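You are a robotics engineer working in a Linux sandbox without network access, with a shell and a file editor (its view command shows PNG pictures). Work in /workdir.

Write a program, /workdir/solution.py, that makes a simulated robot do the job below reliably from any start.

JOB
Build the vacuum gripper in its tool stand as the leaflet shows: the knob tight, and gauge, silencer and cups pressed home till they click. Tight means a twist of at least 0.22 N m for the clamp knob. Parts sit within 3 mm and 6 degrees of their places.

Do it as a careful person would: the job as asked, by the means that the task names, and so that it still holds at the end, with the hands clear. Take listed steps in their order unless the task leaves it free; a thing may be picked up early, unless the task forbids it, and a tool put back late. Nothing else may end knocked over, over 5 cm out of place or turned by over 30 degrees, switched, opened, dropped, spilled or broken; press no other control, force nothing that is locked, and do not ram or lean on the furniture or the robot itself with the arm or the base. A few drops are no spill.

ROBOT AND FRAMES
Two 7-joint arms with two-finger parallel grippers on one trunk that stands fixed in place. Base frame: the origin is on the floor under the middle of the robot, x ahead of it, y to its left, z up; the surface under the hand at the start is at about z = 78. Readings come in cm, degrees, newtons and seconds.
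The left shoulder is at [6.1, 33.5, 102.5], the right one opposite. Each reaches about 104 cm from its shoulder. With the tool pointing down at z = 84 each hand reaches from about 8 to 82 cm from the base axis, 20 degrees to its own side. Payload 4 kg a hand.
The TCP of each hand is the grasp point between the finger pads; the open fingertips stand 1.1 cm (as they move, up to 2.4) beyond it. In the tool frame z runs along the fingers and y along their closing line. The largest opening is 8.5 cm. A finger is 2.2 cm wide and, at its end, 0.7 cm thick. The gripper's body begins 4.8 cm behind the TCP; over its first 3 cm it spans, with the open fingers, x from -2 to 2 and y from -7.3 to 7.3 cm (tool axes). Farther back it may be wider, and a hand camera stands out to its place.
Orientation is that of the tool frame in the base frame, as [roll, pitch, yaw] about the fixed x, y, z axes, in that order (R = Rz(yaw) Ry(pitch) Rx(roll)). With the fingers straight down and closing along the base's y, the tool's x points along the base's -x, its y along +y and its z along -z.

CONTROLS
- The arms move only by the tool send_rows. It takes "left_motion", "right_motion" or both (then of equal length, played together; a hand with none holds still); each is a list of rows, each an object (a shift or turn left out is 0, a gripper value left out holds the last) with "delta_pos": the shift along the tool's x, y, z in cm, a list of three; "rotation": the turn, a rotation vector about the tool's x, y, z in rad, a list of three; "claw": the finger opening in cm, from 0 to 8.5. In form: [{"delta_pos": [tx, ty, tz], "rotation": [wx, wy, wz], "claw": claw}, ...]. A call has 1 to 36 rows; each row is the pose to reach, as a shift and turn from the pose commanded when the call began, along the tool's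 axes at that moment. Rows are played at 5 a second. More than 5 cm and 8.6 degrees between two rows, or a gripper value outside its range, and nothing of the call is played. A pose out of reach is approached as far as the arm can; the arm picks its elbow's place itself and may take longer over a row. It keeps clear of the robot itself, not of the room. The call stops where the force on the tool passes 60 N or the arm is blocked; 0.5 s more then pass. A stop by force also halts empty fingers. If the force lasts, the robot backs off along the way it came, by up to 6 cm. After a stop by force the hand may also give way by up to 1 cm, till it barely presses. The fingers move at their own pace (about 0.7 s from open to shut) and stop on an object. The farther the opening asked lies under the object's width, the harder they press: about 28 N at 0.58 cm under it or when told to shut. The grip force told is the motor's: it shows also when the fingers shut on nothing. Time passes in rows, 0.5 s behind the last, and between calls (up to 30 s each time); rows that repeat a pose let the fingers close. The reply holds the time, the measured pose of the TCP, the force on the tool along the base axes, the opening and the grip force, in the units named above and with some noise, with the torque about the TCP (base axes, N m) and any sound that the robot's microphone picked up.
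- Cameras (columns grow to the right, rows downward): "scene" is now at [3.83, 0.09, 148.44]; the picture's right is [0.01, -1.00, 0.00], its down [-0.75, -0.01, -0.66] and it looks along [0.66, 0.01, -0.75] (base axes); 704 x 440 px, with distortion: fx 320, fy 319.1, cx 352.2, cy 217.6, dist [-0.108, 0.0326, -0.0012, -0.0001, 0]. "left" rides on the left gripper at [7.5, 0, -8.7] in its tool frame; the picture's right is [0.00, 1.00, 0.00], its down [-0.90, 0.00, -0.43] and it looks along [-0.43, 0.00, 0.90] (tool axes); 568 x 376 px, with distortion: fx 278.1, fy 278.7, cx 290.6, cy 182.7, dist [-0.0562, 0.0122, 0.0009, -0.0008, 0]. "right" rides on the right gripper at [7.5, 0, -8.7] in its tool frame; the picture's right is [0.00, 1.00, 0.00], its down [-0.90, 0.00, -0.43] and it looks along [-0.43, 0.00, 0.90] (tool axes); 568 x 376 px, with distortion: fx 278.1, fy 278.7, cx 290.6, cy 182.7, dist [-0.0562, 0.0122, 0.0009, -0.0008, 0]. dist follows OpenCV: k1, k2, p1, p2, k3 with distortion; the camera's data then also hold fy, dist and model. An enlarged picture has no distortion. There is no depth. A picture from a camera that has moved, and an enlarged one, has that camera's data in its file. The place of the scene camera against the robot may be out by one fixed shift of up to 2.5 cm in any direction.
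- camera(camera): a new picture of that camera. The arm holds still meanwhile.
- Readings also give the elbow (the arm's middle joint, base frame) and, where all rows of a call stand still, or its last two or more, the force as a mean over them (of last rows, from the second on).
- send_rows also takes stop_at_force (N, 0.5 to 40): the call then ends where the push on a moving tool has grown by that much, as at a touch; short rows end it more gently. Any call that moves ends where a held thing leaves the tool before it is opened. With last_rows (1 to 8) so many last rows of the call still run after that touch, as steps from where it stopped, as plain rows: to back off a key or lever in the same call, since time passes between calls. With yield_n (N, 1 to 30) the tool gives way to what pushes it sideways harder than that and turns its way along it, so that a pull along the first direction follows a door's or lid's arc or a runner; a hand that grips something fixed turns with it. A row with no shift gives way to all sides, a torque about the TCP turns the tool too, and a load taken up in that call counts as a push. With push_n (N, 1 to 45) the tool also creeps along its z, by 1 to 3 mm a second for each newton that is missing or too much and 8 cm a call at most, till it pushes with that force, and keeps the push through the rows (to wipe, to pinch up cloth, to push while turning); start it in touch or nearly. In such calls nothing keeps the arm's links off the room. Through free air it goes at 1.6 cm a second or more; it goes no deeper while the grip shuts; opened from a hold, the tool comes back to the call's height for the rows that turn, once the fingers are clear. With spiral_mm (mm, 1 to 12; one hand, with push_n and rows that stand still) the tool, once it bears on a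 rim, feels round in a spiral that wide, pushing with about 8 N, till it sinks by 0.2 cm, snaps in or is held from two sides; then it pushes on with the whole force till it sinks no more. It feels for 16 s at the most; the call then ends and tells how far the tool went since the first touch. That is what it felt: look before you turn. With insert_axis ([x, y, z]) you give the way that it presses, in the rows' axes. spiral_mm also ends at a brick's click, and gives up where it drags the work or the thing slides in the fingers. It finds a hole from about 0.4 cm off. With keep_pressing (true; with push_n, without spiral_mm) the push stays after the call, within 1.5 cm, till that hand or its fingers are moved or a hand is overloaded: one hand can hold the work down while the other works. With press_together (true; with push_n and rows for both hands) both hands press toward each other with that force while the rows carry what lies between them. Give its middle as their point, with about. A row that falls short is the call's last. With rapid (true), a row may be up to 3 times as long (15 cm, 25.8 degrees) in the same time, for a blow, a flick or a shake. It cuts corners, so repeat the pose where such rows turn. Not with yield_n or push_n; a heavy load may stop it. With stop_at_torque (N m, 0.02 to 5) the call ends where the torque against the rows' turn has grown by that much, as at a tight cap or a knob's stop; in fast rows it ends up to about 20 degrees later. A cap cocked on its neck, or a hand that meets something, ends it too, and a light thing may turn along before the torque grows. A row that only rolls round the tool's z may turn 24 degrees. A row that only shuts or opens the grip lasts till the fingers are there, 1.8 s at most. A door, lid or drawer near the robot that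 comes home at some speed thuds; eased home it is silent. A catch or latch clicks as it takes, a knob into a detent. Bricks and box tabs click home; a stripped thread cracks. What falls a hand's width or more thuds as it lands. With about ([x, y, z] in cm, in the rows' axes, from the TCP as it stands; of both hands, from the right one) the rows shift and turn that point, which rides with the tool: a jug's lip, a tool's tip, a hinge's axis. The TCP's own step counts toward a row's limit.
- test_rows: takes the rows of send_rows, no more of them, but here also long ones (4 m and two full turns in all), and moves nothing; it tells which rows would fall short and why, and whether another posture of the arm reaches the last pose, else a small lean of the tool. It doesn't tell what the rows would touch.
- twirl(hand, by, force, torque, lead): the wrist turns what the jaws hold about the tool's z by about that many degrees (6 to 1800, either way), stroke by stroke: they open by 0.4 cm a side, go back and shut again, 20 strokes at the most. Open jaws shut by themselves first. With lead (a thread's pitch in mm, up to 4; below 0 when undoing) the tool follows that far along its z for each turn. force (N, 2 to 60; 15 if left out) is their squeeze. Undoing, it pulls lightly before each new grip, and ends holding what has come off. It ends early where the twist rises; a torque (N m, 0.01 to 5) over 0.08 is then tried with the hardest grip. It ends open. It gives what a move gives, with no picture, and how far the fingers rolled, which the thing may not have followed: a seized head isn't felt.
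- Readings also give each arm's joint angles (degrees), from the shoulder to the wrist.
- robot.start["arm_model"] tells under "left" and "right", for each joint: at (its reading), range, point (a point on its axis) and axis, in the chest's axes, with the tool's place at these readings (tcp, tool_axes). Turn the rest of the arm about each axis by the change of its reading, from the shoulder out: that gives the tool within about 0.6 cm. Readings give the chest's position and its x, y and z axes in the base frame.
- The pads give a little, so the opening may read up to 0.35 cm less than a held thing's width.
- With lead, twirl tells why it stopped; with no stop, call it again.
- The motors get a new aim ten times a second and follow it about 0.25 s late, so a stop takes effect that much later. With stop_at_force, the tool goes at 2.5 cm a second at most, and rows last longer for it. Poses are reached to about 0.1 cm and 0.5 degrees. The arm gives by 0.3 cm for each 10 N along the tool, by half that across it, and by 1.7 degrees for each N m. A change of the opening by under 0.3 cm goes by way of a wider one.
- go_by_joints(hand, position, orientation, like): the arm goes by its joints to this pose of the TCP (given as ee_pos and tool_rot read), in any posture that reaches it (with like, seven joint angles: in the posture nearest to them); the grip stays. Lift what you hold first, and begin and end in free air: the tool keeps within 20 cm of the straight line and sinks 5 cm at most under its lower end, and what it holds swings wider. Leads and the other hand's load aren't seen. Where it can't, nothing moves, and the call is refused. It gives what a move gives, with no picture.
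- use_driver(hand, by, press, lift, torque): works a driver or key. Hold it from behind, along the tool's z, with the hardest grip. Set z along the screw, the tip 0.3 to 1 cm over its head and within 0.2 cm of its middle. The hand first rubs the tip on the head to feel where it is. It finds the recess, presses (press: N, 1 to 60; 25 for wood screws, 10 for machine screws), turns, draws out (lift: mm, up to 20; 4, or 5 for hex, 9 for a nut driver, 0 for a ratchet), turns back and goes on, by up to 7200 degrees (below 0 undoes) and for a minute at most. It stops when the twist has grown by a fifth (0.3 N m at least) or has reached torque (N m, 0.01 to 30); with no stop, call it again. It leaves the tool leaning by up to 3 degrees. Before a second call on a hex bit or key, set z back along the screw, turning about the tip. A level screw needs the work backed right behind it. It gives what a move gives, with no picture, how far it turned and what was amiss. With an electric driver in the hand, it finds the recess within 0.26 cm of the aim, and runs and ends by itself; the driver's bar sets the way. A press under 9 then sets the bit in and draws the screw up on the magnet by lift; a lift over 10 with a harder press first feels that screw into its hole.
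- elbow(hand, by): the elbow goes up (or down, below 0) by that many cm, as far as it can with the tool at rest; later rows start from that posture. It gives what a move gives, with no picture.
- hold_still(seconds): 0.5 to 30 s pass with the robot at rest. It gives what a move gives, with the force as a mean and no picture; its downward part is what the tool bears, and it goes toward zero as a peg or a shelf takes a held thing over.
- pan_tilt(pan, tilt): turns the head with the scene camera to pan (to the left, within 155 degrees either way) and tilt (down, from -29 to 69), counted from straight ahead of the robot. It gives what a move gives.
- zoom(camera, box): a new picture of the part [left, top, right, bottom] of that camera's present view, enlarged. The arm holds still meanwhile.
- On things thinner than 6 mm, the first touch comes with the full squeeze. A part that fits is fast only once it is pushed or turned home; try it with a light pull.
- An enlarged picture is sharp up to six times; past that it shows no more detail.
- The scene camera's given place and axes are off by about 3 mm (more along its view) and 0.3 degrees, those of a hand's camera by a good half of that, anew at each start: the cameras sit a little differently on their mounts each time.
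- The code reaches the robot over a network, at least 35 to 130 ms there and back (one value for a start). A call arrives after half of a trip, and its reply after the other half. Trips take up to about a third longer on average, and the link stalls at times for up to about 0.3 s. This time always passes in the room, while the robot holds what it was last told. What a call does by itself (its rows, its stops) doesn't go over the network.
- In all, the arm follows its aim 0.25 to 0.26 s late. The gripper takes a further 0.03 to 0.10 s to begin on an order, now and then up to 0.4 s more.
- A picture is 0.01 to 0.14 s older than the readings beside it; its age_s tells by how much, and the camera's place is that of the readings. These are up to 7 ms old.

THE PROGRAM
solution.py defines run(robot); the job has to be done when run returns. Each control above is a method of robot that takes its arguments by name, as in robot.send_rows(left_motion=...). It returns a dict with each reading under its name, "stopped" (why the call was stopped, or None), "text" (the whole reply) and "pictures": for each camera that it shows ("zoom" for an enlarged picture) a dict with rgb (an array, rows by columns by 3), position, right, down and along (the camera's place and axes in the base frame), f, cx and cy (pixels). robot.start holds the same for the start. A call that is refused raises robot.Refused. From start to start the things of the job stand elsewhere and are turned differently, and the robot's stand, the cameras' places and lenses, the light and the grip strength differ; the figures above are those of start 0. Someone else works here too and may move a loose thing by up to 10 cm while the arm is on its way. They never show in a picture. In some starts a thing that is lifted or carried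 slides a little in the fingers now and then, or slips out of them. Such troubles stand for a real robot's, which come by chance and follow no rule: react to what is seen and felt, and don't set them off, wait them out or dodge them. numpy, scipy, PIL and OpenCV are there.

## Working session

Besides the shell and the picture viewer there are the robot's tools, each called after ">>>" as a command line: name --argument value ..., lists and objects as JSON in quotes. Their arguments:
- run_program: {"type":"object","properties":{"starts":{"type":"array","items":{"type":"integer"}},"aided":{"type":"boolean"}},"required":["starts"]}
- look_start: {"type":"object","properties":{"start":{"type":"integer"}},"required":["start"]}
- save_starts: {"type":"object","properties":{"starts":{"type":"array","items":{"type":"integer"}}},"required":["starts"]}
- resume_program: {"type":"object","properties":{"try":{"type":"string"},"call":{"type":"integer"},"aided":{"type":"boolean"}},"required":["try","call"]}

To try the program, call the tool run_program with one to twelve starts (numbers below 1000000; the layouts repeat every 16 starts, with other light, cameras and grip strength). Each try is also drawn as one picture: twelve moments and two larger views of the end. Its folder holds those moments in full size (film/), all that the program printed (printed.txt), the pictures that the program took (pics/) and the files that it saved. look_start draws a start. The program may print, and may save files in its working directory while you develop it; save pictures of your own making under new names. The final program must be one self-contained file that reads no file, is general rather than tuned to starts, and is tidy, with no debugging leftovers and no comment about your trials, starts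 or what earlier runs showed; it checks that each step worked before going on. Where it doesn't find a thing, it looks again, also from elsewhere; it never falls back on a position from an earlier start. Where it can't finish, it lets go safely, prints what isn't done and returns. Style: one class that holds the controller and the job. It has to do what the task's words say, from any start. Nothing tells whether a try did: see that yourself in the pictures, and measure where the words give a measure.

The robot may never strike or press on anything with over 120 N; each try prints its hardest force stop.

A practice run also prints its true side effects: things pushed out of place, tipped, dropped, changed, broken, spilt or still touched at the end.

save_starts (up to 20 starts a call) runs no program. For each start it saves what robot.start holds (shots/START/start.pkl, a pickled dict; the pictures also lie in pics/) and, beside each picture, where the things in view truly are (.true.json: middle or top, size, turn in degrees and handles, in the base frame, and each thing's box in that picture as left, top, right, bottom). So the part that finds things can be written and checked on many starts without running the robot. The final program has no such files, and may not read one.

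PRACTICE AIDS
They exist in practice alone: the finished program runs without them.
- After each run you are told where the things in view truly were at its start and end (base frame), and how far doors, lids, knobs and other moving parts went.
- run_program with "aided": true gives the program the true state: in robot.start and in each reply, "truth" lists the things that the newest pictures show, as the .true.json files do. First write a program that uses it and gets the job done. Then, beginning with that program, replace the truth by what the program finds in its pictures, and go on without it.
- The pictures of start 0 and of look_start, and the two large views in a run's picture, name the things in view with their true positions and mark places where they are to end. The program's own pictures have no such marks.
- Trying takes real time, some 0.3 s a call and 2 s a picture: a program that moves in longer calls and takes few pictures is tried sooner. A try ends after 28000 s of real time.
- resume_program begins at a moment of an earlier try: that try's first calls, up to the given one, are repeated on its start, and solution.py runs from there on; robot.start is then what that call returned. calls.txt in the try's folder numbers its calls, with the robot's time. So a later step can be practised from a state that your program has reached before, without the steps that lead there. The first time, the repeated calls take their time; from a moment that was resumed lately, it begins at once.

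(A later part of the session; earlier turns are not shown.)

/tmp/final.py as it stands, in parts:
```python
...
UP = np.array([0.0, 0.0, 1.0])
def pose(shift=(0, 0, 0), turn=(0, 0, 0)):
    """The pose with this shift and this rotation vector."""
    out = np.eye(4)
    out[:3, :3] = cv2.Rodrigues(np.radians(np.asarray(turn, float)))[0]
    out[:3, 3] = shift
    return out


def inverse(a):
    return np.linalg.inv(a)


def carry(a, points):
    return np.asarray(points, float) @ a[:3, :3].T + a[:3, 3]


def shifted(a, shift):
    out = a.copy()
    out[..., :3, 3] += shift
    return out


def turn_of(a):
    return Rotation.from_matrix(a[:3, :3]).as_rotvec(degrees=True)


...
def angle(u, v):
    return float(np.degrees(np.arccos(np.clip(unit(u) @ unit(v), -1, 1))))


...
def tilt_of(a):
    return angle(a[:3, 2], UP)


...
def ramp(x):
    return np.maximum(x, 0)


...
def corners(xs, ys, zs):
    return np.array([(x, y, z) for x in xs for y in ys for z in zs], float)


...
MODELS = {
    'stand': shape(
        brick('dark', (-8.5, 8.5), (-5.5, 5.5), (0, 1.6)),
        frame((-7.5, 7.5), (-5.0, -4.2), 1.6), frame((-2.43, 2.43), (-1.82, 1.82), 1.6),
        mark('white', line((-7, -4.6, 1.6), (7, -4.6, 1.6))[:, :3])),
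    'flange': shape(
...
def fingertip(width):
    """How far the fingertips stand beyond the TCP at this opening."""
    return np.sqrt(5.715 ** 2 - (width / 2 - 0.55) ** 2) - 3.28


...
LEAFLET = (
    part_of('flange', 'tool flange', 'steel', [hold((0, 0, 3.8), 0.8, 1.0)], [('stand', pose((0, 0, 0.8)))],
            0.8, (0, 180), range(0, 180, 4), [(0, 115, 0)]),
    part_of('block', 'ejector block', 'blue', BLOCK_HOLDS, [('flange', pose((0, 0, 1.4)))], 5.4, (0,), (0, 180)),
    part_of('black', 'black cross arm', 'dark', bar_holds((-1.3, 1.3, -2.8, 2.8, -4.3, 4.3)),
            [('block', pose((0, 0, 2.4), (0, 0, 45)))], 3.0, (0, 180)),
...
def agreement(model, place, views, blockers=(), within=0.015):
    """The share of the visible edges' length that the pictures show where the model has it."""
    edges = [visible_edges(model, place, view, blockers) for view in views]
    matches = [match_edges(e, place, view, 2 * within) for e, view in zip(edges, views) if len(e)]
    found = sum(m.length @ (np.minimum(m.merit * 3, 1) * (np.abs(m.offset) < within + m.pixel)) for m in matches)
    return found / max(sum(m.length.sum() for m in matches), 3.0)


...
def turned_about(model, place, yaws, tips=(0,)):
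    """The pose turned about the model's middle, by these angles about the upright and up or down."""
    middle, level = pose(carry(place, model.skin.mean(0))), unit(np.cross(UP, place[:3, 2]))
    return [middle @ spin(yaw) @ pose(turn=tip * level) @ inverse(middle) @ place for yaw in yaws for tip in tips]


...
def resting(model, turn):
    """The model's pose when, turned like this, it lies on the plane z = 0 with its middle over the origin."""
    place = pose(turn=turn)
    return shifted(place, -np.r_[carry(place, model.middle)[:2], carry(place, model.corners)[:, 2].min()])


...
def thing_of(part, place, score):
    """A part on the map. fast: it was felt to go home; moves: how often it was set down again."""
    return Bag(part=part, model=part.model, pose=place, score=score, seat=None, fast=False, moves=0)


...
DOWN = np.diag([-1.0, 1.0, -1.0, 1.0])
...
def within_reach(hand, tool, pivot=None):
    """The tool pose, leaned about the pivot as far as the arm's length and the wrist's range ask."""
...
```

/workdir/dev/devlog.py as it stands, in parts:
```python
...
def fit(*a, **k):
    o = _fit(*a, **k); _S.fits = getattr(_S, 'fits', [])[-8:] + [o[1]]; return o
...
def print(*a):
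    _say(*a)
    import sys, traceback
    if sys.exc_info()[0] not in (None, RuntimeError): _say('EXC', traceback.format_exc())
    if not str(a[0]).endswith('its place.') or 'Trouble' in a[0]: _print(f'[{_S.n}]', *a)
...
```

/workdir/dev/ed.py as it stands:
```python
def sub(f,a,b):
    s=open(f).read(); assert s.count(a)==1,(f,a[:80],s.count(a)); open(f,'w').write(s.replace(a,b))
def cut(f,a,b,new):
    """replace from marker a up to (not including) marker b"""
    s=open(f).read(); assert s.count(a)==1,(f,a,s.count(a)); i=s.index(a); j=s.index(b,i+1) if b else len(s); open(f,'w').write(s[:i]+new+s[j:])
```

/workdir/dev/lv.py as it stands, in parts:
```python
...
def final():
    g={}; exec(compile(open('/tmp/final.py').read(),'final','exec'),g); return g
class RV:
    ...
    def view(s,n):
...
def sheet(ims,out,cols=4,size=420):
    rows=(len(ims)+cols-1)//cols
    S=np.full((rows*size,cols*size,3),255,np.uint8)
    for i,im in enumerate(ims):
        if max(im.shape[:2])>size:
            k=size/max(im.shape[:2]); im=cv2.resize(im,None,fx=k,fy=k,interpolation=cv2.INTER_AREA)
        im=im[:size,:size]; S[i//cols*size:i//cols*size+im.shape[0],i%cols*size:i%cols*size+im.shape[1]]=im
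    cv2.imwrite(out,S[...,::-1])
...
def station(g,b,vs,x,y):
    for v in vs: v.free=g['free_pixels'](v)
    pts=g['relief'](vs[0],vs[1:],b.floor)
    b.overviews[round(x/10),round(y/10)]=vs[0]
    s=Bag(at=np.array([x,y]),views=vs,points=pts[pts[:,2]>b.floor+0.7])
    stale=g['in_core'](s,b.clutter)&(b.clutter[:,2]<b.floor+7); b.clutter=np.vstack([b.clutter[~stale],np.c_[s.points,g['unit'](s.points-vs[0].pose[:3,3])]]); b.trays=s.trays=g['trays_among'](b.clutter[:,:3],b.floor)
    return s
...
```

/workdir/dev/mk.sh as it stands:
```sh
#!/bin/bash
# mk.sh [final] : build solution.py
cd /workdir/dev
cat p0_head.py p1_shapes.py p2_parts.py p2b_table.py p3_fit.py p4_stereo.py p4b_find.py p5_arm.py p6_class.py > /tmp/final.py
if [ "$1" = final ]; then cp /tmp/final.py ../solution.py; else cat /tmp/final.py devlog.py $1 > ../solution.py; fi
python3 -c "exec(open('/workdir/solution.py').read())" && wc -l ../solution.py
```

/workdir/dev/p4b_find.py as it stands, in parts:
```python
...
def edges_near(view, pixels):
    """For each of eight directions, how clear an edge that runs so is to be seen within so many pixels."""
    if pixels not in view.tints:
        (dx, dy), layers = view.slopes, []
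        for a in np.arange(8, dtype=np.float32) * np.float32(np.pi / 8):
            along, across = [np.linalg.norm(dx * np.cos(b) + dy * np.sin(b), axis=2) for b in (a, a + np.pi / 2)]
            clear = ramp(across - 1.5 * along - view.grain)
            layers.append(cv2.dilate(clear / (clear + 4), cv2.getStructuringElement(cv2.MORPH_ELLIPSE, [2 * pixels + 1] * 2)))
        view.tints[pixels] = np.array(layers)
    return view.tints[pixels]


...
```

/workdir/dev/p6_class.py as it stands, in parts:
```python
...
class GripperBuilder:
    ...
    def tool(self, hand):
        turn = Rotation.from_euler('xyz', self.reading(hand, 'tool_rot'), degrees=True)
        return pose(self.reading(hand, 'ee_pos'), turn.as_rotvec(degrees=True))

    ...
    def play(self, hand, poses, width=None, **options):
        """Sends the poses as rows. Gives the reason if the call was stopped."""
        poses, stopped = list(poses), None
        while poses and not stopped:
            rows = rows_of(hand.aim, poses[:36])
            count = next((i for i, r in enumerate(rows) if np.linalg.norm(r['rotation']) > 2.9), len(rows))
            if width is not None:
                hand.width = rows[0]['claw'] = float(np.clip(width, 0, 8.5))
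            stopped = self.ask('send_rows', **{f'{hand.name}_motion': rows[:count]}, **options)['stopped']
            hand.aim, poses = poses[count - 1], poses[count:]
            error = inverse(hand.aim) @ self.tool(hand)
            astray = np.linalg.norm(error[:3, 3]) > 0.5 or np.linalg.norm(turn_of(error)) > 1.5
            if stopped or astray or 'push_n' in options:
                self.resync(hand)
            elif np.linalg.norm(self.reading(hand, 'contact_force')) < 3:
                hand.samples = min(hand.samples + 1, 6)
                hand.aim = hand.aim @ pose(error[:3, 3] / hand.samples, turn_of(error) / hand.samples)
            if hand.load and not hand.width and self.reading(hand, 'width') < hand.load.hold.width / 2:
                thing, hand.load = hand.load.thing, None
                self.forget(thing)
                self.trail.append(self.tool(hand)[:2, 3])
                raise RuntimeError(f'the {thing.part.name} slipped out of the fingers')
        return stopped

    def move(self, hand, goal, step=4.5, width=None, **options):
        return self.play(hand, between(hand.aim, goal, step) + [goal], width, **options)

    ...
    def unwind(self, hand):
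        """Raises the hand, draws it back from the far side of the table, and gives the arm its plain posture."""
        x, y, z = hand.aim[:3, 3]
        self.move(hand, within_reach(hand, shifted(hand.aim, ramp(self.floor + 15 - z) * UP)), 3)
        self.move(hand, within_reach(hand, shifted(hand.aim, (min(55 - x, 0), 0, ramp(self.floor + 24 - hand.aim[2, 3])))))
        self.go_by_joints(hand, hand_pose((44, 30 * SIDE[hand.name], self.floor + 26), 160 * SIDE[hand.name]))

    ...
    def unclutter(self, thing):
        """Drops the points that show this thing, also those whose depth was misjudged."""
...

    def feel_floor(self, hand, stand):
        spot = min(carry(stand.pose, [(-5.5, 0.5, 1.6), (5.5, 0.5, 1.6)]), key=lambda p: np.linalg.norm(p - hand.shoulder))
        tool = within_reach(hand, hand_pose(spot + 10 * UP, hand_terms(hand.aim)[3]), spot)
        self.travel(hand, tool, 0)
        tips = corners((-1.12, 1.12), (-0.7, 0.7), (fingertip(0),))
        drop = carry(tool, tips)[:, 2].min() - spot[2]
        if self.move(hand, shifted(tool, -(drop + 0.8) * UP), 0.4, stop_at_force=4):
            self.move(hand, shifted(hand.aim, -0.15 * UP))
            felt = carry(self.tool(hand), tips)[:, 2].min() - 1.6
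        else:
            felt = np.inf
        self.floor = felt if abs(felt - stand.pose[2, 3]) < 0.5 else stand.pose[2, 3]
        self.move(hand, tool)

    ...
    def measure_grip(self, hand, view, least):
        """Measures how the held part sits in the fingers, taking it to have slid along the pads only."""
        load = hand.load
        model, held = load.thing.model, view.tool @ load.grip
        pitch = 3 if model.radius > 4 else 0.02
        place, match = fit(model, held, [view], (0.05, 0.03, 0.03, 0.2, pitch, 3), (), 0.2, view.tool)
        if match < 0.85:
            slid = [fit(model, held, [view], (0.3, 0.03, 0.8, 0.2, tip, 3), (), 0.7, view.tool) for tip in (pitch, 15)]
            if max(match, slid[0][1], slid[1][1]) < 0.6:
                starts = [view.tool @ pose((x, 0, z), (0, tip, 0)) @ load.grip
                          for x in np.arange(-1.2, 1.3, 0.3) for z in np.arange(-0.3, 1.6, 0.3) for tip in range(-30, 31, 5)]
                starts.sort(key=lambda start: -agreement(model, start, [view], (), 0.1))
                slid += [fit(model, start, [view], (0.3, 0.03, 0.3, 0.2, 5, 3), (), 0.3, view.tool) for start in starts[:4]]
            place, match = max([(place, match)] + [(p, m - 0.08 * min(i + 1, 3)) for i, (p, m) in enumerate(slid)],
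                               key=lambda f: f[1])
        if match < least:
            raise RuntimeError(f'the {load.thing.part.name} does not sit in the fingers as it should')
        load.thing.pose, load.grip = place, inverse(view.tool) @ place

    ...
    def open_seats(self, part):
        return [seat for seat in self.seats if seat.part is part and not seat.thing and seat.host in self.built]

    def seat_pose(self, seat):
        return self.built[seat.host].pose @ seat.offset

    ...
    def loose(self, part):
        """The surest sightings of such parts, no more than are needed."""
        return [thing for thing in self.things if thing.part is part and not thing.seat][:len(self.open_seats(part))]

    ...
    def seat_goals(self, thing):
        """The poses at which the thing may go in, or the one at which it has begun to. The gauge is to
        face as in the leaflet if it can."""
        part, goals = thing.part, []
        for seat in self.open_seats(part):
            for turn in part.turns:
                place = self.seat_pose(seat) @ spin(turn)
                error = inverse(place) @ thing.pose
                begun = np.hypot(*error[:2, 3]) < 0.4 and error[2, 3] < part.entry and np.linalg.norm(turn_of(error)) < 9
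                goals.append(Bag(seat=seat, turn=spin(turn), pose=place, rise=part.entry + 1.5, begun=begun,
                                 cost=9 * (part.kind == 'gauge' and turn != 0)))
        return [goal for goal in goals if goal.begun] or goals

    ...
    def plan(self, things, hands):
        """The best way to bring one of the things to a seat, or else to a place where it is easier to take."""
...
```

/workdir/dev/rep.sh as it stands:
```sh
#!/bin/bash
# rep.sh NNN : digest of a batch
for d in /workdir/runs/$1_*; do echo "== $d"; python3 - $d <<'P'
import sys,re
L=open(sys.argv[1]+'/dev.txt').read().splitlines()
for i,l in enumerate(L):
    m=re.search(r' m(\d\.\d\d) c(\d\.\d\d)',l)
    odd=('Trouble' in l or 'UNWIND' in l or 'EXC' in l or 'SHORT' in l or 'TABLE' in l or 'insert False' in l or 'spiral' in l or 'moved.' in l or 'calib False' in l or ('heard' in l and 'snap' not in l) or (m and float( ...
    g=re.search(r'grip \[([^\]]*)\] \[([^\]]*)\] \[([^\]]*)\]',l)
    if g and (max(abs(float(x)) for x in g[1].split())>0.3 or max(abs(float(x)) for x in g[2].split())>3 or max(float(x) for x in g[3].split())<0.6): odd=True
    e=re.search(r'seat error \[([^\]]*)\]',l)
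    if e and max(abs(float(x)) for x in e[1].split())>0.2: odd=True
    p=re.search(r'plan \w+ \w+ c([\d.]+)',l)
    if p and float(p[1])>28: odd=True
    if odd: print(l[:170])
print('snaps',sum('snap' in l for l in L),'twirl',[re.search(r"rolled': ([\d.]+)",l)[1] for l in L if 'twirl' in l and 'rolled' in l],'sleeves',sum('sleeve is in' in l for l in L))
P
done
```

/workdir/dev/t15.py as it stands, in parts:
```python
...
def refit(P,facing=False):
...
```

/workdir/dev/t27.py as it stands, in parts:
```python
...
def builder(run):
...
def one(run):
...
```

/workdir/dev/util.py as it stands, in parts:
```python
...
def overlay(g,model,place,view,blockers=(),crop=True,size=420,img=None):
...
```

```bash
cd /workdir/dev; cat > t35.py <<'E'
from t27 import *
import cProfile,pstats
# layout 13 lying gauge and layout 9 lying silencer with the across limit
for run,kind,P in (('023_start157','gauge',pose((48.9,-35.56,78.45),(0,0,0))),('023_start153','silencer',None)):
    b=builder(run); r=RV(g,run)
    for p in LEAFLET:
        if p.kind==kind: break
        for seat in b.open_seats(p):
            th=b.loose(p)[0]; th.pose=b.seat_pose(seat); th.seat=seat; seat.thing=th; b.built[p.kind]=th
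    print([l[:110] for l in r.txt if 'locate '+kind in l][:2])
    if kind=='gauge': P=pose((47,-35.5,b.floor),(0,0,-161))@resting(p.model,(0,65,0))
    else: P=pose((68.7,-5.3,b.floor+.4),(0,0,-90))@resting(p.model,(0,90,0))
    for dy in (0,8,-8,90,180):
        th=thing_of(p,turned_about(p.model,P,[dy])[0],1.4); b.things=[t for t in b.things if t.part is not p]+[th]; b.unclutter(th); s=f'{th.pose[:3,3]} '
        for n in range(4):
            t0=time.time()
            try: o=b.plan([th],b.hands)
            except RuntimeError: s+=' FAIL'; break
            s+=f" {o.hand.name} {o.cost:.0f}/{angle(o.take.tool[:3,2],-UP):.0f}/{angle((o.goal.pose@inverse(o.take.grip))[:3,2],-UP):.0f} {time.time()-t0:.0f}s"
            if o.goal.seat: break
            th.pose=o.goal.pose; th.moves+=1; s+=f' t{tilt_of(th.pose):.0f};'
        print(kind,dy,s,flush=True)
b=builder('023_start155')
pr=cProfile.Profile(); pr.enable(); print(one('023_start155')); pr.disable(); pstats.Stats(pr).sort_stats('cumtime').print_stats(14)
E
python3 t35.py 2>&1 | cut -c1-200 | grep -v "^$"
```

```text
['[257 738s]   locate gauge [ 48.81 -35.55  78.35] y-154.0 t64.5 moved [-0.11  0.51 -0.03] m0.72 c0.88', '[279 813s]   locate gauge [ 48.96 -35.57  78.49] y-150.9 t67.7 moved [ 0.15 -0.02  0.14] m0.92
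gauge 0 [ 48.7 -34.9  78.3]  right 48/29/50 1s
gauge 8 [ 48.6 -34.6  78.3]  right 46/29/50 1s
gauge -8 [ 48.8 -35.2  78.3]  right 49/29/50 1s
gauge 90 [ 45.9 -33.5  78.3]  right 38/41/30 2s
gauge 180 [ 44.5 -36.3  78.3]  right 37/41/25 2s
['[297 776s]   locate silencer [68.76 -3.18 79.42] y6.2 t92.6 moved [-0.13 -0.06  0.15] m0.93 c0.94', '[315 821s]   locate silencer [36.99 -0.15 78.04] y37.4 t0.0 moved [-0.08 -0.2   0.07] m0.76 c0.93
silencer 0 [68.7 -3.2 79.2]  right 57/47/45 2s t0; left 6/0/0 2s
silencer 8 [68.4 -3.2 79.2]  right 59/52/40 2s t0; left 6/0/0 1s
silencer -8 [69.  -3.2 79.2]  right 57/47/45 2s t0; left 6/0/0 2s
silencer 90 [66.5 -5.4 79.2]  right 73/0/0 1s t90; left 35/35/55 1s
silencer 180 [68.7 -7.6 79.2]  left 34/35/55 2s
('023_start155', ['flaL3/0', 'bloL0/0', 'blaL3/0', 'oraL15/0', 'knoL28/15*', 'knoL0/0', 'gauR7/0', 'silR4/0', 'sleR3/0', 'sleR3/0', 'sleR3/0', 'sleR41/10h3', 'cupR0/0', 'cupR1/0', 'cupR7/0h1', 'cupR10
         7998680 function calls (7998664 primitive calls) in 87.912 seconds
   Ordered by: cumulative time
   List reduced from 313 to 14 due to restriction <14>
   ncalls  tottime  percall  cumtime  percall filename:lineno(function)
        1    0.000    0.000   87.912   87.912 /workdir/dev/t27.py:25(one)
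       16    0.030    0.002   86.171    5.386 /workdir/dev/t27.py:17(step)
       16    0.006    0.000   86.137    5.384 final:1504(plan)
       60    1.112    0.019   72.032    1.201 final:1473(best_plan)
     5996    8.648    0.001   68.415    0.011 final:1450(crowding)
    47968   11.943    0.000   57.860    0.001 final:915(gap)
    47968   12.526    0.000   28.917    0.001 final:187(distance)
    47968   13.941    0.000   13.941    0.000 {method 'reduceat' of 'numpy.ufunc' objects}
       28    2.076    0.074   13.605    0.486 final:940(grasps)
   298171   13.383    0.000   13.383    0.000 {method 'reduce' of 'numpy.ufunc' objects}
    48014    0.147    0.000    9.075    0.000 {method 'all' of 'numpy.ndarray' objects}
   169410    0.483    0.000    7.511    0.000 final:29(inverse)
```

```bash
cd /workdir/dev; ./mk.sh; awk 'length>120 {print FILENAME":"FNR":"$0}' p*.py
```

```text
1805 ../solution.py
p4b_find.py:41:            layers.append(cv2.dilate(clear / (clear + 4), cv2.getStructuringElement(cv2.MORPH_ELLIPSE, [2 * pixels + 1] * 2)))
p4b_find.py:104:    chart = Bag(origin=origin, size=size, views=views, floor=floor + rise, trays=[] if rise else station.trays, lines=[])
p4b_find.py:160:    peaks = np.flatnonzero((merits > 0.2) & (merits == cv2.dilate(merits.reshape(height, -1), np.ones((13, 13))).ravel()))
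p4b_find.py:233:    near = turned_about(model, place, (0, -6, 6) if lying or model.radius > 5 else (0,), (0, -12, 12) if lying else (0,))
p6_class.py:180:        self.move(hand, within_reach(hand, shifted(hand.aim, (min(55 - x, 0), 0, ramp(self.floor + 24 - hand.aim[2, 3])))))
p6_class.py:254:                likely = any(part is thing.part and np.linalg.norm(at - thing.pose[:2, 3]) < 15 for part, at in self.losses)
p6_class.py:338:        spot = min(carry(stand.pose, [(-5.5, 0.5, 1.6), (5.5, 0.5, 1.6)]), key=lambda p: np.linalg.norm(p - hand.shoulder))
p6_class.py:422:                          for x in np.arange(-1.2, 1.3, 0.3) for z in np.arange(-0.3, 1.6, 0.3) for tip in range(-30, 31, 5)]
p6_class.py:424:                slid += [fit(model, start, [view], (0.3, 0.03, 0.3, 0.2, 5, 3), (), 0.3, view.tool) for start in starts[:4]]
p6_class.py:457:                begun = np.hypot(*error[:2, 3]) < 0.4 and error[2, 3] < part.entry and np.linalg.norm(turn_of(error)) < 9
```

```bash
cd /workdir/dev; python3 - <<'E'
from ed import *
f='p4b_find.py'
sub(f, '''        (dx, dy), layers = view.slopes, []
''', '''        (dx, dy), layers = view.slopes, []
        disc = cv2.getStructuringElement(cv2.MORPH_ELLIPSE, [2 * pixels + 1] * 2)
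''')
sub(f, "cv2.dilate(clear / (clear + 4), cv2.getStructuringElement(cv2.MORPH_ELLIPSE, [2 * pixels + 1] * 2))", "cv2.dilate(clear / (clear + 4), disc)")
sub(f, '''    chart = Bag(origin=origin, size=size, views=views, floor=floor + rise, trays=[] if rise else station.trays, lines=[])
''', '''    chart = Bag(origin=origin, size=size, views=views, floor=floor + rise, trays=[] if rise else station.trays,
                lines=[])
''')
sub(f, '''    peaks = np.flatnonzero((merits > 0.2) & (merits == cv2.dilate(merits.reshape(height, -1), np.ones((13, 13))).ravel()))
''', '''    best_nearby = cv2.dilate(merits.reshape(height, -1), np.ones((13, 13))).ravel()
    peaks = np.flatnonzero((merits > 0.2) & (merits == best_nearby))
''')
sub(f, '''    near = turned_about(model, place, (0, -6, 6) if lying or model.radius > 5 else (0,), (0, -12, 12) if lying else (0,))
''', '''    yaws, tips = (0, -6, 6) if lying or model.radius > 5 else (0,), (0, -12, 12) if lying else (0,)
    near = turned_about(model, place, yaws, tips)
''')
f='p6_class.py'
sub(f, '''        x, y, z = hand.aim[:3, 3]
        self.move(hand, within_reach(hand, shifted(hand.aim, ramp(self.floor + 15 - z) * UP)), 3)
        self.move(hand, within_reach(hand, shifted(hand.aim, (min(55 - x, 0), 0, ramp(self.floor + 24 - hand.aim[2, 3])))))
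''', '''        for height, back in ((15, 0), (24, ramp(hand.aim[0, 3] - 55))):
            rise = ramp(self.floor + height - hand.aim[2, 3])
            self.move(hand, within_reach(hand, shifted(hand.aim, (-back, 0, rise))), 3)
''')
sub(f, '''                likely = any(part is thing.part and np.linalg.norm(at - thing.pose[:2, 3]) < 15 for part, at in self.losses)
''', '''                likely = any(part is thing.part and np.linalg.norm(at - thing.pose[:2, 3]) < 15
                             for part, at in self.losses)
''')
sub(f, '''    def feel_floor(self, hand, stand):
        spot = min(carry(stand.pose, [(-5.5, 0.5, 1.6), (5.5, 0.5, 1.6)]), key=lambda p: np.linalg.norm(p - hand.shoulder))
''', '''    def feel_floor(self, hand, stand):
        """Touches the top of the stand with the shut fingers, to learn the height of the table."""
        spots = carry(stand.pose, [(-5.5, 0.5, 1.6), (5.5, 0.5, 1.6)])
        spot = min(spots, key=lambda p: np.linalg.norm(p - hand.shoulder))
''')
cut(f, "        load = hand.load\n        model, held = load.thing.model, view.tool @ load.grip", "        if match < least:", '''        def refit(start, slack, reach):
            return fit(model, start, [view], slack, (), reach, view.tool)

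        load = hand.load
        model, held = load.thing.model, view.tool @ load.grip
        pitch = 3 if model.radius > 4 else 0.02
        place, match = refit(held, (0.05, 0.03, 0.03, 0.2, pitch, 3), 0.2)
        if match < 0.85:
            slid = [refit(held, (0.3, 0.03, 0.8, 0.2, tip, 3), 0.7) for tip in (pitch, 15)]
            if max(match, slid[0][1], slid[1][1]) < 0.6:
                slides = corners(np.arange(-1.2, 1.3, 0.3), (0,), np.arange(-0.3, 1.6, 0.3))
                starts = [view.tool @ pose(s, (0, tip, 0)) @ load.grip for s in slides for tip in range(-30, 31, 5)]
                starts.sort(key=lambda start: -agreement(model, start, [view], (), 0.1))
                slid += [refit(start, (0.3, 0.03, 0.3, 0.2, 5, 3), 0.3) for start in starts[:4]]
            place, match = max([(place, match)] + [(p, m - 0.08 * min(i + 1, 3)) for i, (p, m) in enumerate(slid)],
                               key=lambda f: f[1])
''')
sub(f, '''                begun = np.hypot(*error[:2, 3]) < 0.4 and error[2, 3] < part.entry and np.linalg.norm(turn_of(error)) < 9
''', '''                begun = (np.hypot(*error[:2, 3]) < 0.4 and error[2, 3] < part.entry
                         and np.linalg.norm(turn_of(error)) < 9)
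''')
sub(f, "cost=9 * (part.kind == 'gauge' and turn != 0)", "cost=15 * (part.kind == 'gauge' and turn != 0)")
E
cat ed.py; grep -n "def measure_grip" -A26 p6_class.py; ./mk.sh; awk 'length>120 {print FILENAME":"FNR":"$0}' p*.py
```

```text
def sub(f,a,b):
    s=open(f).read(); assert s.count(a)==1,(f,a[:80],s.count(a)); open(f,'w').write(s.replace(a,b))
def cut(f,a,b,new):
    """replace from marker a up to (not including) marker b"""
    s=open(f).read(); assert s.count(a)==1,(f,a,s.count(a)); i=s.index(a); j=s.index(b,i+1) if b else len(s); open(f,'w').write(s[:i]+new+s[j:])
415:    def measure_grip(self, hand, view, least):
416-        """Measures how the held part sits in the fingers, taking it to have slid along the pads only."""
417-        def refit(start, slack, reach):
418-            return fit(model, start, [view], slack, (), reach, view.tool)
419-
420-        load = hand.load
421-        model, held = load.thing.model, view.tool @ load.grip
422-        pitch = 3 if model.radius > 4 else 0.02
423-        place, match = refit(held, (0.05, 0.03, 0.03, 0.2, pitch, 3), 0.2)
424-        if match < 0.85:
425-            slid = [refit(held, (0.3, 0.03, 0.8, 0.2, tip, 3), 0.7) for tip in (pitch, 15)]
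426-            if max(match, slid[0][1], slid[1][1]) < 0.6:
427-                slides = corners(np.arange(-1.2, 1.3, 0.3), (0,), np.arange(-0.3, 1.6, 0.3))
428-                starts = [view.tool @ pose(s, (0, tip, 0)) @ load.grip for s in slides for tip in range(-30, 31, 5)]
429-                starts.sort(key=lambda start: -agreement(model, start, [view], (), 0.1))
430-                slid += [refit(start, (0.3, 0.03, 0.3, 0.2, 5, 3), 0.3) for start in starts[:4]]
431-            place, match = max([(place, match)] + [(p, m - 0.08 * min(i + 1, 3)) for i, (p, m) in enumerate(slid)],
432-                               key=lambda f: f[1])
433-        if match < least:
434-            raise RuntimeError(f'the {load.thing.part.name} does not sit in the fingers as it should')
435-        load.thing.pose, load.grip = place, inverse(view.tool) @ place
436-
437-    # ---- planning
438-
439-    def open_seats(self, part):
440-        return [seat for seat in self.seats if seat.part is part and not seat.thing and seat.host in self.built]
441-
1816 ../solution.py
```

>>> run_program --starts '[159,173,174,161]'

```text
start 159: the program ran to its end; ended at 1000 s after 433 calls; force stops 0; side effects: none; picture: runs/024_start159/film.png
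truly, at the start (base frame, cm): tool stand middle [62.1, -0.4, 78.8], turned -92.0 degrees; tool flange middle [54.8, 17.3, 81.8], turned -90.0 degrees; ejector block middle [53.8, 31.1, 79.9], turned -90.0 degrees; black cross arm middle [46.3, 3.5, 80.1], turned -59.0 degrees; orange cross arm middle [77.3, 27.6, 80.1], turned -78.0 degrees; spacer sleeve middle [46.4, -13.5, 78.9], turned -50.0 degrees; spacer sleeve middle [65.5, -32.7, 79.3], turned 5.0 degrees; spacer sleeve middle [67.9, -23.5, 79.3], turned -153.0 degrees; spacer sleeve middle [48.0, -35.8, 78.9], turned -130.0 degrees; clamp knob middle [71.7, 5.2, 78.9], turned 136.0 degrees; vacuum gauge middle [71.4, -34.3, 80.4], turned -109.0 degrees; bronze silencer middle [63.3, -12.6, 80.1], turned -29.0 degrees; suction cup middle [58.9, -31.7, 79.7], turned -68.0 degrees; suction cup middle [73.1, -15.6, 79.5], turned -34.0 degrees; suction cup middle [56.2, -38.8, 79.7], turned -141.0 degrees; suction cup middle [63.0, -41.2, 79.7], turned -160.0 degrees
truly, at the end (base frame, cm): tool stand middle [62.1, -0.4, 78.8], turned -92.0 degrees; tool flange middle [62.1, -0.4, 82.2], turned -92.0 degrees; ejector block middle [62.1, -0.4, 81.7], turned -93.0 degrees; black cross arm middle [62.1, -0.4, 84.7], turned -48.0 degrees; orange cross arm middle [62.1, -0.4, 84.7], turned -138.0 degrees; spacer sleeve middle [57.3, 4.8, 84.9], turned -23.0 degrees; spacer sleeve middle [56.8, -5.2, 84.9], turned 167.0 degrees; spacer sleeve middle [67.1, -5.7, 84.9], turned -139.0 degrees; spacer sleeve middle [67.5, 4.4, 84.9], turned -103.0 degrees; clamp knob middle [62.1, -0.4, 84.9], turned 10.0 degrees; vacuum gauge middle [62.4, 5.2, 83.6], turned -93.0 degrees; bronze silencer middle [61.9, -6.0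, 83.7], turned -162.0 degrees; suction cup middle [57.3, 4.9, 87.2], turned -169.0 degrees; suction cup middle [67.5, 4.4, 87.2], turned -52.0 degrees; suction cup middle [56.8, -5.2, 87.2], turned 170.0 degrees; suction cup middle [67.0, -5.7, 87.2], turned -73.0 degrees
[343] Trouble: the suction cup was not gripped.
[433] The vacuum gripper is built.
real 1006 cpu 203 MB 254

start 173: the program ran to its end; ended at 1084 s after 487 calls; force stops 0; side effects: none; picture: runs/024_start173/film.png
truly, at the start (base frame, cm): tool stand middle [61.8, 6.0, 78.8], turned -92.0 degrees; tool flange middle [74.4, 13.0, 81.4], turned 92.0 degrees; ejector block middle [53.8, 36.1, 79.9], turned -90.0 degrees; black cross arm middle [66.4, 31.5, 80.5], turned -89.0 degrees; orange cross arm middle [61.6, 31.5, 80.5], turned -90.0 degrees; spacer sleeve middle [52.7, 6.3, 78.9], turned -14.0 degrees; spacer sleeve middle [53.4, -18.8, 79.3], turned 12.0 degrees; spacer sleeve middle [59.5, -17.9, 79.3], turned 58.0 degrees; spacer sleeve middle [61.8, -31.5, 79.3], turned -69.0 degrees; clamp knob middle [48.9, -0.3, 78.9], turned 62.0 degrees; vacuum gauge middle [47.0, -35.5, 79.2], turned -161.0 degrees; bronze silencer middle [46.6, -7.1, 80.1], turned -84.0 degrees; suction cup middle [69.4, -18.1, 79.7], turned -168.0 degrees; suction cup middle [77.7, 0.7, 79.4], turned 112.0 degrees; suction cup middle [59.6, -25.6, 79.7], turned -117.0 degrees; suction cup middle [69.1, -27.0, 79.7], turned -38.0 degrees
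truly, at the end (base frame, cm): tool stand middle [63.1, 0.0, 78.8], turned -92.0 degrees; tool flange middle [63.1, 0.0, 82.2], turned 88.0 degrees; ejector block middle [63.1, 0.0, 81.7], turned -93.0 degrees; black cross arm middle [63.1, 0.0, 84.7], turned -48.0 degrees; orange cross arm middle [63.2, 0.0, 84.7], turned -138.0 degrees; spacer sleeve middle [57.8, -4.8, 84.9], turned -47.0 degrees; spacer sleeve middle [68.0, -5.3, 84.9], turned 26.0 degrees; spacer sleeve middle [58.3, 5.4, 84.9], turned 101.0 degrees; spacer sleeve middle [68.6, 4.8, 84.9], turned -27.0 degrees; clamp knob middle [63.1, 0.0, 84.9], turned 83.0 degrees; vacuum gauge middle [63.4, 5.6, 83.6], turned -94.0 degrees; bronze silencer middle [62.9, -5.6, 83.7], turned 164.0 degrees; suction cup middle [67.9, -5.4, 87.2], turned -170.0 degrees; suction cup middle [68.5, 4.8, 87.2], turned 139.0 degrees; suction cup middle [57.8, -4.8, 87.2], turned -150.0 degrees; suction cup middle [58.3, 5.3, 87.2], turned -85.0 degrees
[261] Trouble: the vacuum gauge is not where it was seen.
[487] The vacuum gripper is built.
real 1125 cpu 251 MB 257

start 174: the program ran to its end; ended at 1024 s after 445 calls; force stops 0; side effects: none; picture: runs/024_start174/film.png
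truly, at the start (base frame, cm): tool stand middle [59.0, 10.9, 78.8], turned 46.0 degrees; tool flange middle [47.4, 29.3, 81.8], turned -157.0 degrees; ejector block middle [46.8, 44.8, 79.9], turned -83.0 degrees; black cross arm middle [71.9, 19.2, 80.1], turned -87.0 degrees; orange cross arm middle [60.3, 38.9, 80.5], turned 98.0 degrees; spacer sleeve middle [42.4, -9.0, 78.9], turned 167.0 degrees; spacer sleeve middle [43.1, 1.4, 78.9], turned -110.0 degrees; spacer sleeve middle [64.9, -23.8, 79.3], turned -20.0 degrees; spacer sleeve middle [60.2, -7.3, 79.3], turned 175.0 degrees; clamp knob middle [50.3, -4.1, 79.3], turned -105.0 degrees; vacuum gauge middle [53.1, -18.6, 80.4], turned 2.0 degrees; bronze silencer middle [55.7, -8.1, 80.5], turned 106.0 degrees; suction cup middle [58.4, -2.9, 79.7], turned 96.0 degrees; suction cup middle [41.7, 6.5, 79.3], turned -163.0 degrees; suction cup middle [64.7, -17.9, 79.7], turned -57.0 degrees; suction cup middle [53.1, -26.3, 79.7], turned 37.0 degrees
truly, at the end (base frame, cm): tool stand middle [59.0, 10.9, 78.8], turned 46.0 degrees; tool flange middle [59.0, 10.9, 82.2], turned 45.0 degrees; ejector block middle [59.1, 10.9, 81.7], turned 45.0 degrees; black cross arm middle [59.1, 10.9, 84.7], turned -89.0 degrees; orange cross arm middle [59.1, 10.9, 84.7], turned 180.0 degrees; spacer sleeve middle [58.9, 18.1, 84.9], turned -161.0 degrees; spacer sleeve middle [59.3, 3.7, 84.9], turned 41.0 degrees; spacer sleeve middle [51.8, 10.9, 84.9], turned 85.0 degrees; spacer sleeve middle [66.3, 10.8, 84.9], turned -35.0 degrees; clamp knob middle [59.0, 10.9, 84.9], turned 6.0 degrees; vacuum gauge middle [55.1, 7.0, 83.6], turned 47.0 degrees; bronze silencer middle [63.0, 14.9, 83.7], turned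 -165.0 degrees; suction cup middle [58.9, 18.1, 87.2], turned 81.0 degrees; suction cup middle [59.2, 3.7, 87.2], turned 79.0 degrees; suction cup middle [66.3, 10.9, 87.2], turned -57.0 degrees; suction cup middle [51.9, 10.9, 87.2], turned -157.0 degrees
[201] Trouble: the clamp knob was not gripped.
[445] The vacuum gripper is built.
real 1066 cpu 243 MB 258

start 161: the program ran to its end; ended at 1030 s after 458 calls; force stops 0; side effects: none; picture: runs/024_start161/film.png
truly, at the start (base frame, cm): tool stand middle [56.6, -2.3, 78.8], turned -94.0 degrees; tool flange middle [68.8, 9.2, 81.4], turned -174.0 degrees; ejector block middle [47.6, 22.7, 79.9], turned -79.0 degrees; black cross arm middle [44.3, 11.1, 80.1], turned 179.0 degrees; orange cross arm middle [59.9, 23.5, 80.5], turned 134.0 degrees; spacer sleeve middle [66.2, -1.6, 78.9], turned 42.0 degrees; spacer sleeve middle [74.1, -13.0, 78.9], turned 124.0 degrees; spacer sleeve middle [47.9, -30.9, 79.3], turned -60.0 degrees; spacer sleeve middle [45.3, -41.7, 79.3], turned -151.0 degrees; clamp knob middle [41.3, -12.9, 78.9], turned -74.0 degrees; vacuum gauge middle [63.2, -31.8, 80.4], turned -24.0 degrees; bronze silencer middle [67.2, -5.7, 80.1], turned -106.0 degrees; suction cup middle [46.8, 5.3, 79.3], turned -162.0 degrees; suction cup middle [57.5, -32.5, 79.7], turned -8.0 degrees; suction cup middle [65.9, -15.4, 79.5], turned -48.0 degrees; suction cup middle [48.7, -22.7, 79.7], turned -87.0 degrees
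truly, at the end (base frame, cm): tool stand middle [56.6, -2.3, 78.8], turned -94.0 degrees; tool flange middle [56.6, -2.3, 82.2], turned -94.0 degrees; ejector block middle [56.7, -2.3, 81.7], turned -94.0 degrees; black cross arm middle [56.6, -2.3, 84.7], turned 131.0 degrees; orange cross arm middle [56.7, -2.3, 84.7], turned -140.0 degrees; spacer sleeve middle [52.0, 3.2, 84.9], turned 8.0 degrees; spacer sleeve middle [62.2, 2.4, 84.9], turned 164.0 degrees; spacer sleeve middle [61.3, -7.7, 84.9], turned -77.0 degrees; spacer sleeve middle [51.1, -6.8, 84.9], turned 54.0 degrees; clamp knob middle [56.6, -2.3, 84.9], turned -68.0 degrees; vacuum gauge middle [57.1, 3.3, 83.6], turned -93.0 degrees; bronze silencer middle [56.3, -7.9, 83.7], turned -180.0 degrees; suction cup middle [51.9, 3.2, 87.2], turned 60.0 degrees; suction cup middle [61.3, -7.7, 87.2], turned 33.0 degrees; suction cup middle [62.2, 2.3, 87.2], turned -82.0 degrees; suction cup middle [51.1, -6.9, 87.2], turned 102.0 degrees
[403] Trouble: the suction cup does not sit in the fingers as it should.
[458] The vacuum gripper is built.
real 1102 cpu 236 MB 250
```

```bash
cd /workdir/dev; ./rep.sh 024; mkdir -p old/ctx7b; cp p*.py old/ctx7b/; cat > seg.sh <<'E'
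#!/bin/bash
# seg.sh run lo hi
awk -F'[][ ]' -v a=$2 -v b=$3 '{n=$2+0; if (n>=a && n<=b) print}' /workdir/runs/$1/dev.txt | cut -c1-${4:-200}
E
chmod +x seg.sh; ./seg.sh 024_start159 330 375; echo; ./seg.sh 024_start174 188 222; echo;  ./seg.sh 024_start161 383 432; echo; grep "calib\|moved\." ../runs/024_start173/dev.txt | cut -c1-100
```

```text
== /workdir/runs/024_start159
[343 841s] Trouble: the suction cup was not gripped.
snaps 6 twirl ['790.0', '730.0', '656.0'] sleeves 4
== /workdir/runs/024_start161
[235 584s]   seat error [-0.02  0.04  0.21] y0.1 t0.0
[255 624s]   seat error [-0.01  0.16  0.3 ] y35.4 t1.5
[398 905s] send_rows {'push_n': 9, 'spiral_mm': 3} -> stopped in row 4 (right hand): it sank and bears again, or is held from two sides; the com {'the right tool went sin
[399 922s]   insert False err [-0.62  0.35 -0.57] F [ 1.5 -0.4  2.2] calls 6
[403 925s] Trouble: the suction cup does not sit in the fingers as it should.
[456 1025s]   seat error [0.   0.07 0.24] y-74.9 t0.0
snaps 6 twirl ['800.0', '800.0', '588.0'] sleeves 4
== /workdir/runs/024_start173
[48 79s] calib False [61.75  6.03 77.75] y-92.1 t0.0 [(array([ 7.53,  0.02, -8.59]), array([ 0.02,  0.29, -0.15])), (array([ 7.5,  0. , -8.7]), array([-0., -0.,  0.]))] f
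[261 639s]   locate gauge [ 45.6  -35.52  76.82] y-150.1 t5.2 moved [ 0.81 -0.61 -1.19] m0.46 c0.59
[261 639s] Trouble: the vacuum gauge is not where it was seen.
[269 658s] plan gauge right c93.9 hold(0, 0, 3.3) take [ 45.5 -34.8  81.6] y-168 lean[-25. -13.] -> TABLE [34.  -1.5 82.4] y131 lean[42. 36.] (1.9s)
[274 691s] plan gauge right c92.7 hold(0, 0, 3.3) take [ 45.5 -34.8  81.7] y-166 lean[-25. -12.] -> TABLE [34.6  3.4 82.4] y165 lean[14. 53.] (2.1s)
[282 708s]   grip [ 0.19  0.03 -0.22] [ 0.  -0.  -1.7] [0.36 0.55 0.56 0.39 0.36 0.4  0.57] w 3.15 40.7
[305 752s]   seat error [-0.07 -0.02  0.24] y-0.2 t0.0
snaps 6 twirl ['800.0', '760.0', '636.0'] sleeves 4
== /workdir/runs/024_start174
[201 361s] Trouble: the clamp knob was not gripped.
[277 678s]   seat error [ 0.05 -0.1   0.3 ] y90.2 t0.0
snaps 6 twirl ['800.0', '800.0', '600.0'] sleeves 4
[332 822s]   locate sleeve [67.5   4.38 83.95] y27.1 t0.0 moved [ 0.12 -0.06 -0.03] m0.91 c0.33
[332 822s]   host orange [ 0.03 -0.03  0.  ] [ 0.   0.  -0.3] 0.95
[332 822s]   seat error [ 0.02 -0.05 -0.03] y-14.7 t0.0
[332 822s] The spacer sleeve is in its place.
[332 822s] plan cup right c0.1 hold(0, 0, 2.4) take [ 58.9 -31.7  81.8] y180 lean[0. 0.] -> seat [56.7 -5.2 89.2] y102 lean[0. 0.] (1.5s)
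[337 830s]   locate cup [ 58.91 -31.67  78.47] y-0.0 t0.0 moved [ 0.07 -0.02  0.11] m0.89 c0.99
[337 830s] plan cup right c0.0 hold(0, 0, 2.4) take [ 58.9 -31.7  81.9] y180 lean[-0. -0.] -> seat [56.7 -5.2 89.2] y-153 lean[0. 0.] (0.4s)
[343 841s] Trouble: the suction cup was not gripped.
[350 852s] recovered cup [ 56. -39.] t1 1.66; cup [ 66. -35.] t0 1.55; cup [ 63. -41.] t0 1.51; cup [ 73. -15.] t1 1.40
[350 852s] plan cup right c0.2 hold(0, 0, 2.4) take [ 56.2 -38.8  81.7] y-75 lean[0. 0.] -> seat [56.7 -5.2 89.2] y-108 lean[0. 0.] (1.7s)
[355 877s]   locate cup [ 56.17 -38.77  78.49] y0.0 t0.0 moved [ 0.03 -0.02  0.18] m0.92 c0.98
[355 877s] plan cup right c0.0 hold(0, 0, 2.4) take [ 56.2 -38.8  81.9] y-75 lean[0. 0.] -> seat [56.7 -5.2 89.2] y-123 lean[0. 0.] (0.5s)
[363 891s]   grip [ 0.02 -0.02  0.01] [-0.  0.  0.] [0.87] w 3.25 31.7
[363 891s]   host orange [ 0.02 -0.    0.  ] [ 0.   0.  -0.2] 0.79
[365 893s] heard snap
[365 895s]   insert True err [ 0.04 -0.01  0.16] F [0.  0.5 0.5] calls 2
[370 900s]   locate cup [56.74 -5.21 85.88] y-48.3 t0.0 moved [ 0.02 -0.04  0.09] m0.91 c0.95
[370 900s]   host orange [ 0.02 -0.    0.  ] [0.  0.  0.5] 1.0
[370 900s]   seat error [-0.03  0.02  0.09] y-90.5 t0.0
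[370 900s] The suction cup is in its place.
[370 900s] plan cup right c0.1 hold(0, 0, 2.4) take [ 65.9 -34.7  81.8] y-150 lean[0. 0.] -> seat [57.3  4.9 89.2] y-33 lean[0. 0.] (1.3s)
[375 907s]   locate cup [ 65.96 -34.69  78.42] y0.0 t0.3 moved [0.07 0.02 0.01] m0.91 c0.99
[375 907s] plan cup right c0.1 hold(0, 0, 2.4) take [ 65.9 -34.7  81.9] y-150 lean[-0. -0.] -> seat [57.3  4.9 89.2] y102 lean[0. 0.] (0.5s)

[190 344s]   locate orange [59.2  10.87 82.67] y-179.5 t0.0 moved [0.11 0.   0.09] m0.90 c0.77
[190 344s]   host black [0.01 0.02 0.  ] [0. 0. 0.] 0.83
[190 344s]   seat error [-0.13  0.    0.09] y-0.1 t0.0
[190 344s] The orange cross arm is in its place.
[190 344s] plan knob left c3.3 hold(0, 0, 1.2) take [50.2 -4.1 81.2] y105 lean[-0. -0.] -> seat [59.1 10.9 86.9] y165 lean[0. 0.] (0.6s)
[195 351s]   locate knob [50.31 -4.16 78.51] y-0.1 t0.0 moved [ 0.04 -0.04  0.2 ] m0.91 c0.99
[195 351s] plan knob left c2.6 hold(0, 0, 1.2) take [50.3 -4.2 81.4] y105 lean[-0.  0.] -> seat [59.1 10.9 86.9] y165 lean[0. 0.] (0.5s)
[201 361s] Trouble: the clamp knob was not gripped.
[208 370s] recovered cup [ 53. -26.] t0 1.77; sleeve [42. -9.] t0 1.73; sleeve [60. -7.] t0 1.72; knob [ 51. -10.] t0 1.71; sleeve [43.  1.] t0 1.68; sleeve [ 65. -24.] t0 1.68; cup [42.  6.] t0 1.66;
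[208 370s] plan knob left c0.2 hold(0, 0, 1.2) take [ 50.5 -10.3  81.3] y15 lean[-0. -0.] -> seat [59.1 10.9 86.9] y-90 lean[0. 0.] (0.2s)
[213 385s]   locate knob [ 50.54 -10.28  78.52] y0.0 t0.0 moved [0.02 0.02 0.14] m0.95 c0.97
[213 385s] plan knob left c0.0 hold(0, 0, 1.2) take [ 50.5 -10.3  81.4] y30 lean[ 0. -0.] -> seat [59.1 10.9 86.9] y165 lean[0. 0.] (0.4s)
[221 400s]   grip [ 0.01 -0.01  0.01] [-0. -0. -0.] [0.86] w 3.41 23.7
[221 400s]   host flange [ 0.02 -0.04  0.  ] [ 0.  0. -0.] 0.94

[383 874s]   locate cup [46.67  5.37 78.16] y0.0 t0.1 moved [-0.1   0.13  0.11] m0.92 c0.98
[383 874s] plan cup right c0.7 hold(0, 0, 2.4) take [46.7  5.4 81.6] y-165 lean[-0.  0.] -> seat [52.1  3.3 89.2] y-126 lean[0. 0.] (1.2s)
[384 874s] elbow {'hand': 'right', 'by': 25} ->  {}
[390 890s] elbow {'hand': 'right', 'by': 25} ->  {}
[393 894s]   grip [0.01 0.01 0.  ] [ 0. -0.  0.] [0.56 0.57 0.58 0.61 0.63 0.72 0.55] w 3.14 34.6
[393 894s]   host black [-0.02  0.08  0.  ] [0.  0.  0.3] 0.86
[396 902s] send_rows {'push_n': 9} ->  {}
[398 905s] send_rows {'push_n': 9, 'spiral_mm': 3} -> stopped in row 4 (right hand): it sank and bears again, or is held from two sides; the com {'the right tool went since the first touch': [-0.53, 0
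[399 922s]   insert False err [-0.62  0.35 -0.57] F [ 1.5 -0.4  2.2] calls 6
[403 925s] Trouble: the suction cup does not sit in the fingers as it should.
[415 950s] recovered cup [33.  0.] t0 1.76; cup [ 66. -15.] t0 1.52
[415 950s] plan cup right c0.1 hold(0, 0, 2.4) take [32.8  0.4 81.5] y-15 lean[0. 0.] -> seat [52.1  3.3 89.2] y-50 lean[0. 0.] (0.6s)
[420 968s]   locate cup [32.89  0.41 78.13] y-0.0 t0.0 moved [0.05 0.04 0.06] m0.93 c0.98
[420 968s] plan cup right c0.0 hold(0, 0, 2.4) take [32.9  0.4 81.6] y-15 lean[-0. -0.] -> seat [52.1  3.3 89.2] y-155 lean[0. 0.] (0.3s)
[428 982s]   grip [-0.   -0.02  0.  ] [ 0. -0. -0.] [0.82 0.83 0.83] w 3.2 34.4
[428 982s]   host black [ 0.02 -0.03  0.  ] [0. 0. 1.] 0.9
[430 984s] heard snap
[430 986s]   insert True err [ 0.06 -0.06  0.19] F [0.8 0.  0.4] calls 2

[48 79s] calib False [61.75  6.03 77.75] y-92.1 t0.0 [(array([ 7.53,  0.02, -8.59]), array([ 0.02,  
[95 170s] calib True [63.08 -0.04 77.96] y-91.9 t0.0 [(array([ 7.44,  0.05, -8.63]), array([-0.02,  
```

```bash
cd /workdir/dev; cat > t33.py <<'E'
from lv import *
np.set_printoptions(suppress=True,precision=2)
g=final(); globals().update(g); M=MODELS; ims=[]
cup=LEAFLET[-1]
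for run,ns in (('024_start161',(393,403,428)),('023_start157',(458,468,517))):
  r=RV(g,run)
  for n in ns:
    v=r.view(n); grip=inverse(pose((0,0,2.4))@DOWN@pose((0,0,1.3-fingertip(3.25))))
    res=[]
    for dz in (0,-0.8,0.4):
      for roll in range(-12,13,6):
        for tip in range(-16,17,8):
            at=carry(grip,(0,0,2.6))
            st=v.tool@pose(at+[0,0,dz],(roll,tip,0))@pose(-at)@grip
            res.append(fit(M['cup'],st,[v],(0.3,0.1,0.3,6,6,3),(),0.25,v.tool))
    p,m=max(res,key=lambda f:f[1]); gp=inverse(v.tool)@p
    print(run,n,round(m,2),'rim',carry(gp,(0,0,2.6)),'foot',gp[:3,3],'axis',np.degrees(gp[:2,2]),'w',v.width)
    ims.append(overlay(g,M['cup'],p,v,size=380))
sheet(ims,'/tmp/a.png',3,380)
r=RV(g,'024_start161')
for n in range(385,400):
    k,a,o=r.log[n-1]
    if 'right_ee_pos' in o: print(n,k,{q:v for q,v in a.items() if 'motion' not in q and 'axis' not in q},o['right_ee_pos'],o['right_contact_force'],o['right_width'],o['right_gripper_force'],o.get('heard'),(o['stopped'] or '')[:30])
E
python3 t33.py
```

```text
024_start161 393 0.97 rim [0.22 0.01 0.72] foot [ 0.23 -0.43  3.28] axis [-0.23  9.58] w 3.14
024_start161 403 0.97 rim [0.23 0.01 0.7 ] foot [ 0.24 -0.42  3.26] axis [-0.27  9.5 ] w 3.11
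024_start161 428 0.96 rim [-0.02  0.01  0.78] foot [-0.01 -0.13  3.37] axis [-0.27  3.15] w 3.2
023_start157 458 0.9 rim [0.03 0.01 0.75] foot [0.05 0.01 3.35] axis [-0.43 -0.03] w 3.24
023_start157 468 0.87 rim [-0.    0.03  0.66] foot [0.38 0.39 3.21] axis [-8.4  -7.84] w 3.2
023_start157 517 0.9 rim [0.05 0.01 0.85] foot [ 0.05 -0.07  3.45] axis [0.04 1.81] w 3.16
386 send_rows {} [46.69, 5.25, 88.53] [-0.2, 0.3, -0.3] 4.21 0.1 None 
387 send_rows {'stop_at_force': 5} [46.58, 5.26, 81.49] [-0.8, 0.4, 0.9] 4.21 0.2 None 
388 send_rows {} [46.58, 5.26, 81.52] [-0.2, 0.1, 1.1] 3.14 33.9 None 
389 send_rows {'stop_at_force': 12} [46.67, 5.25, 83.05] [0.2, 0.5, -0.6] 3.14 34.2 None 
390 elbow {'hand': 'right', 'by': 25} [46.68, 5.25, 83.04] [-0.6, 0.6, -0.1] 3.14 33.8 None 
392 send_rows {} [52.01, 3.15, 91.6] [1.2, 0.0, -0.3] 3.14 34.6 None 
394 send_rows {'stop_at_force': 8} [51.99, 3.22, 90.48] [1.0, -0.6, 0.7] 3.11 33.5 None 
395 send_rows {'stop_at_force': 8} [51.98, 3.2, 90.19] [-0.3, -0.9, 1.6] 3.18 33.5 None stopped in row 5 (right hand):
396 send_rows {'push_n': 9} [51.95, 3.42, 90.01] [-1.1, -0.4, 8.1] 3.18 34.1 None 
397 send_rows {'stop_at_force': 8} [51.99, 3.11, 89.08] [0.3, -2.1, 1.5] 3.11 34.0 None stopped in row 5 (right hand):
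398 send_rows {'push_n': 9, 'spiral_mm': 3} [51.41, 3.47, 88.53] [1.0, -0.9, 2.4] 3.11 34.1 None stopped in row 4 (right hand):
399 send_rows {'stop_at_force': 8} [51.39, 3.47, 88.53] [1.5, -0.4, 2.2] 3.11 33.7 None 
```

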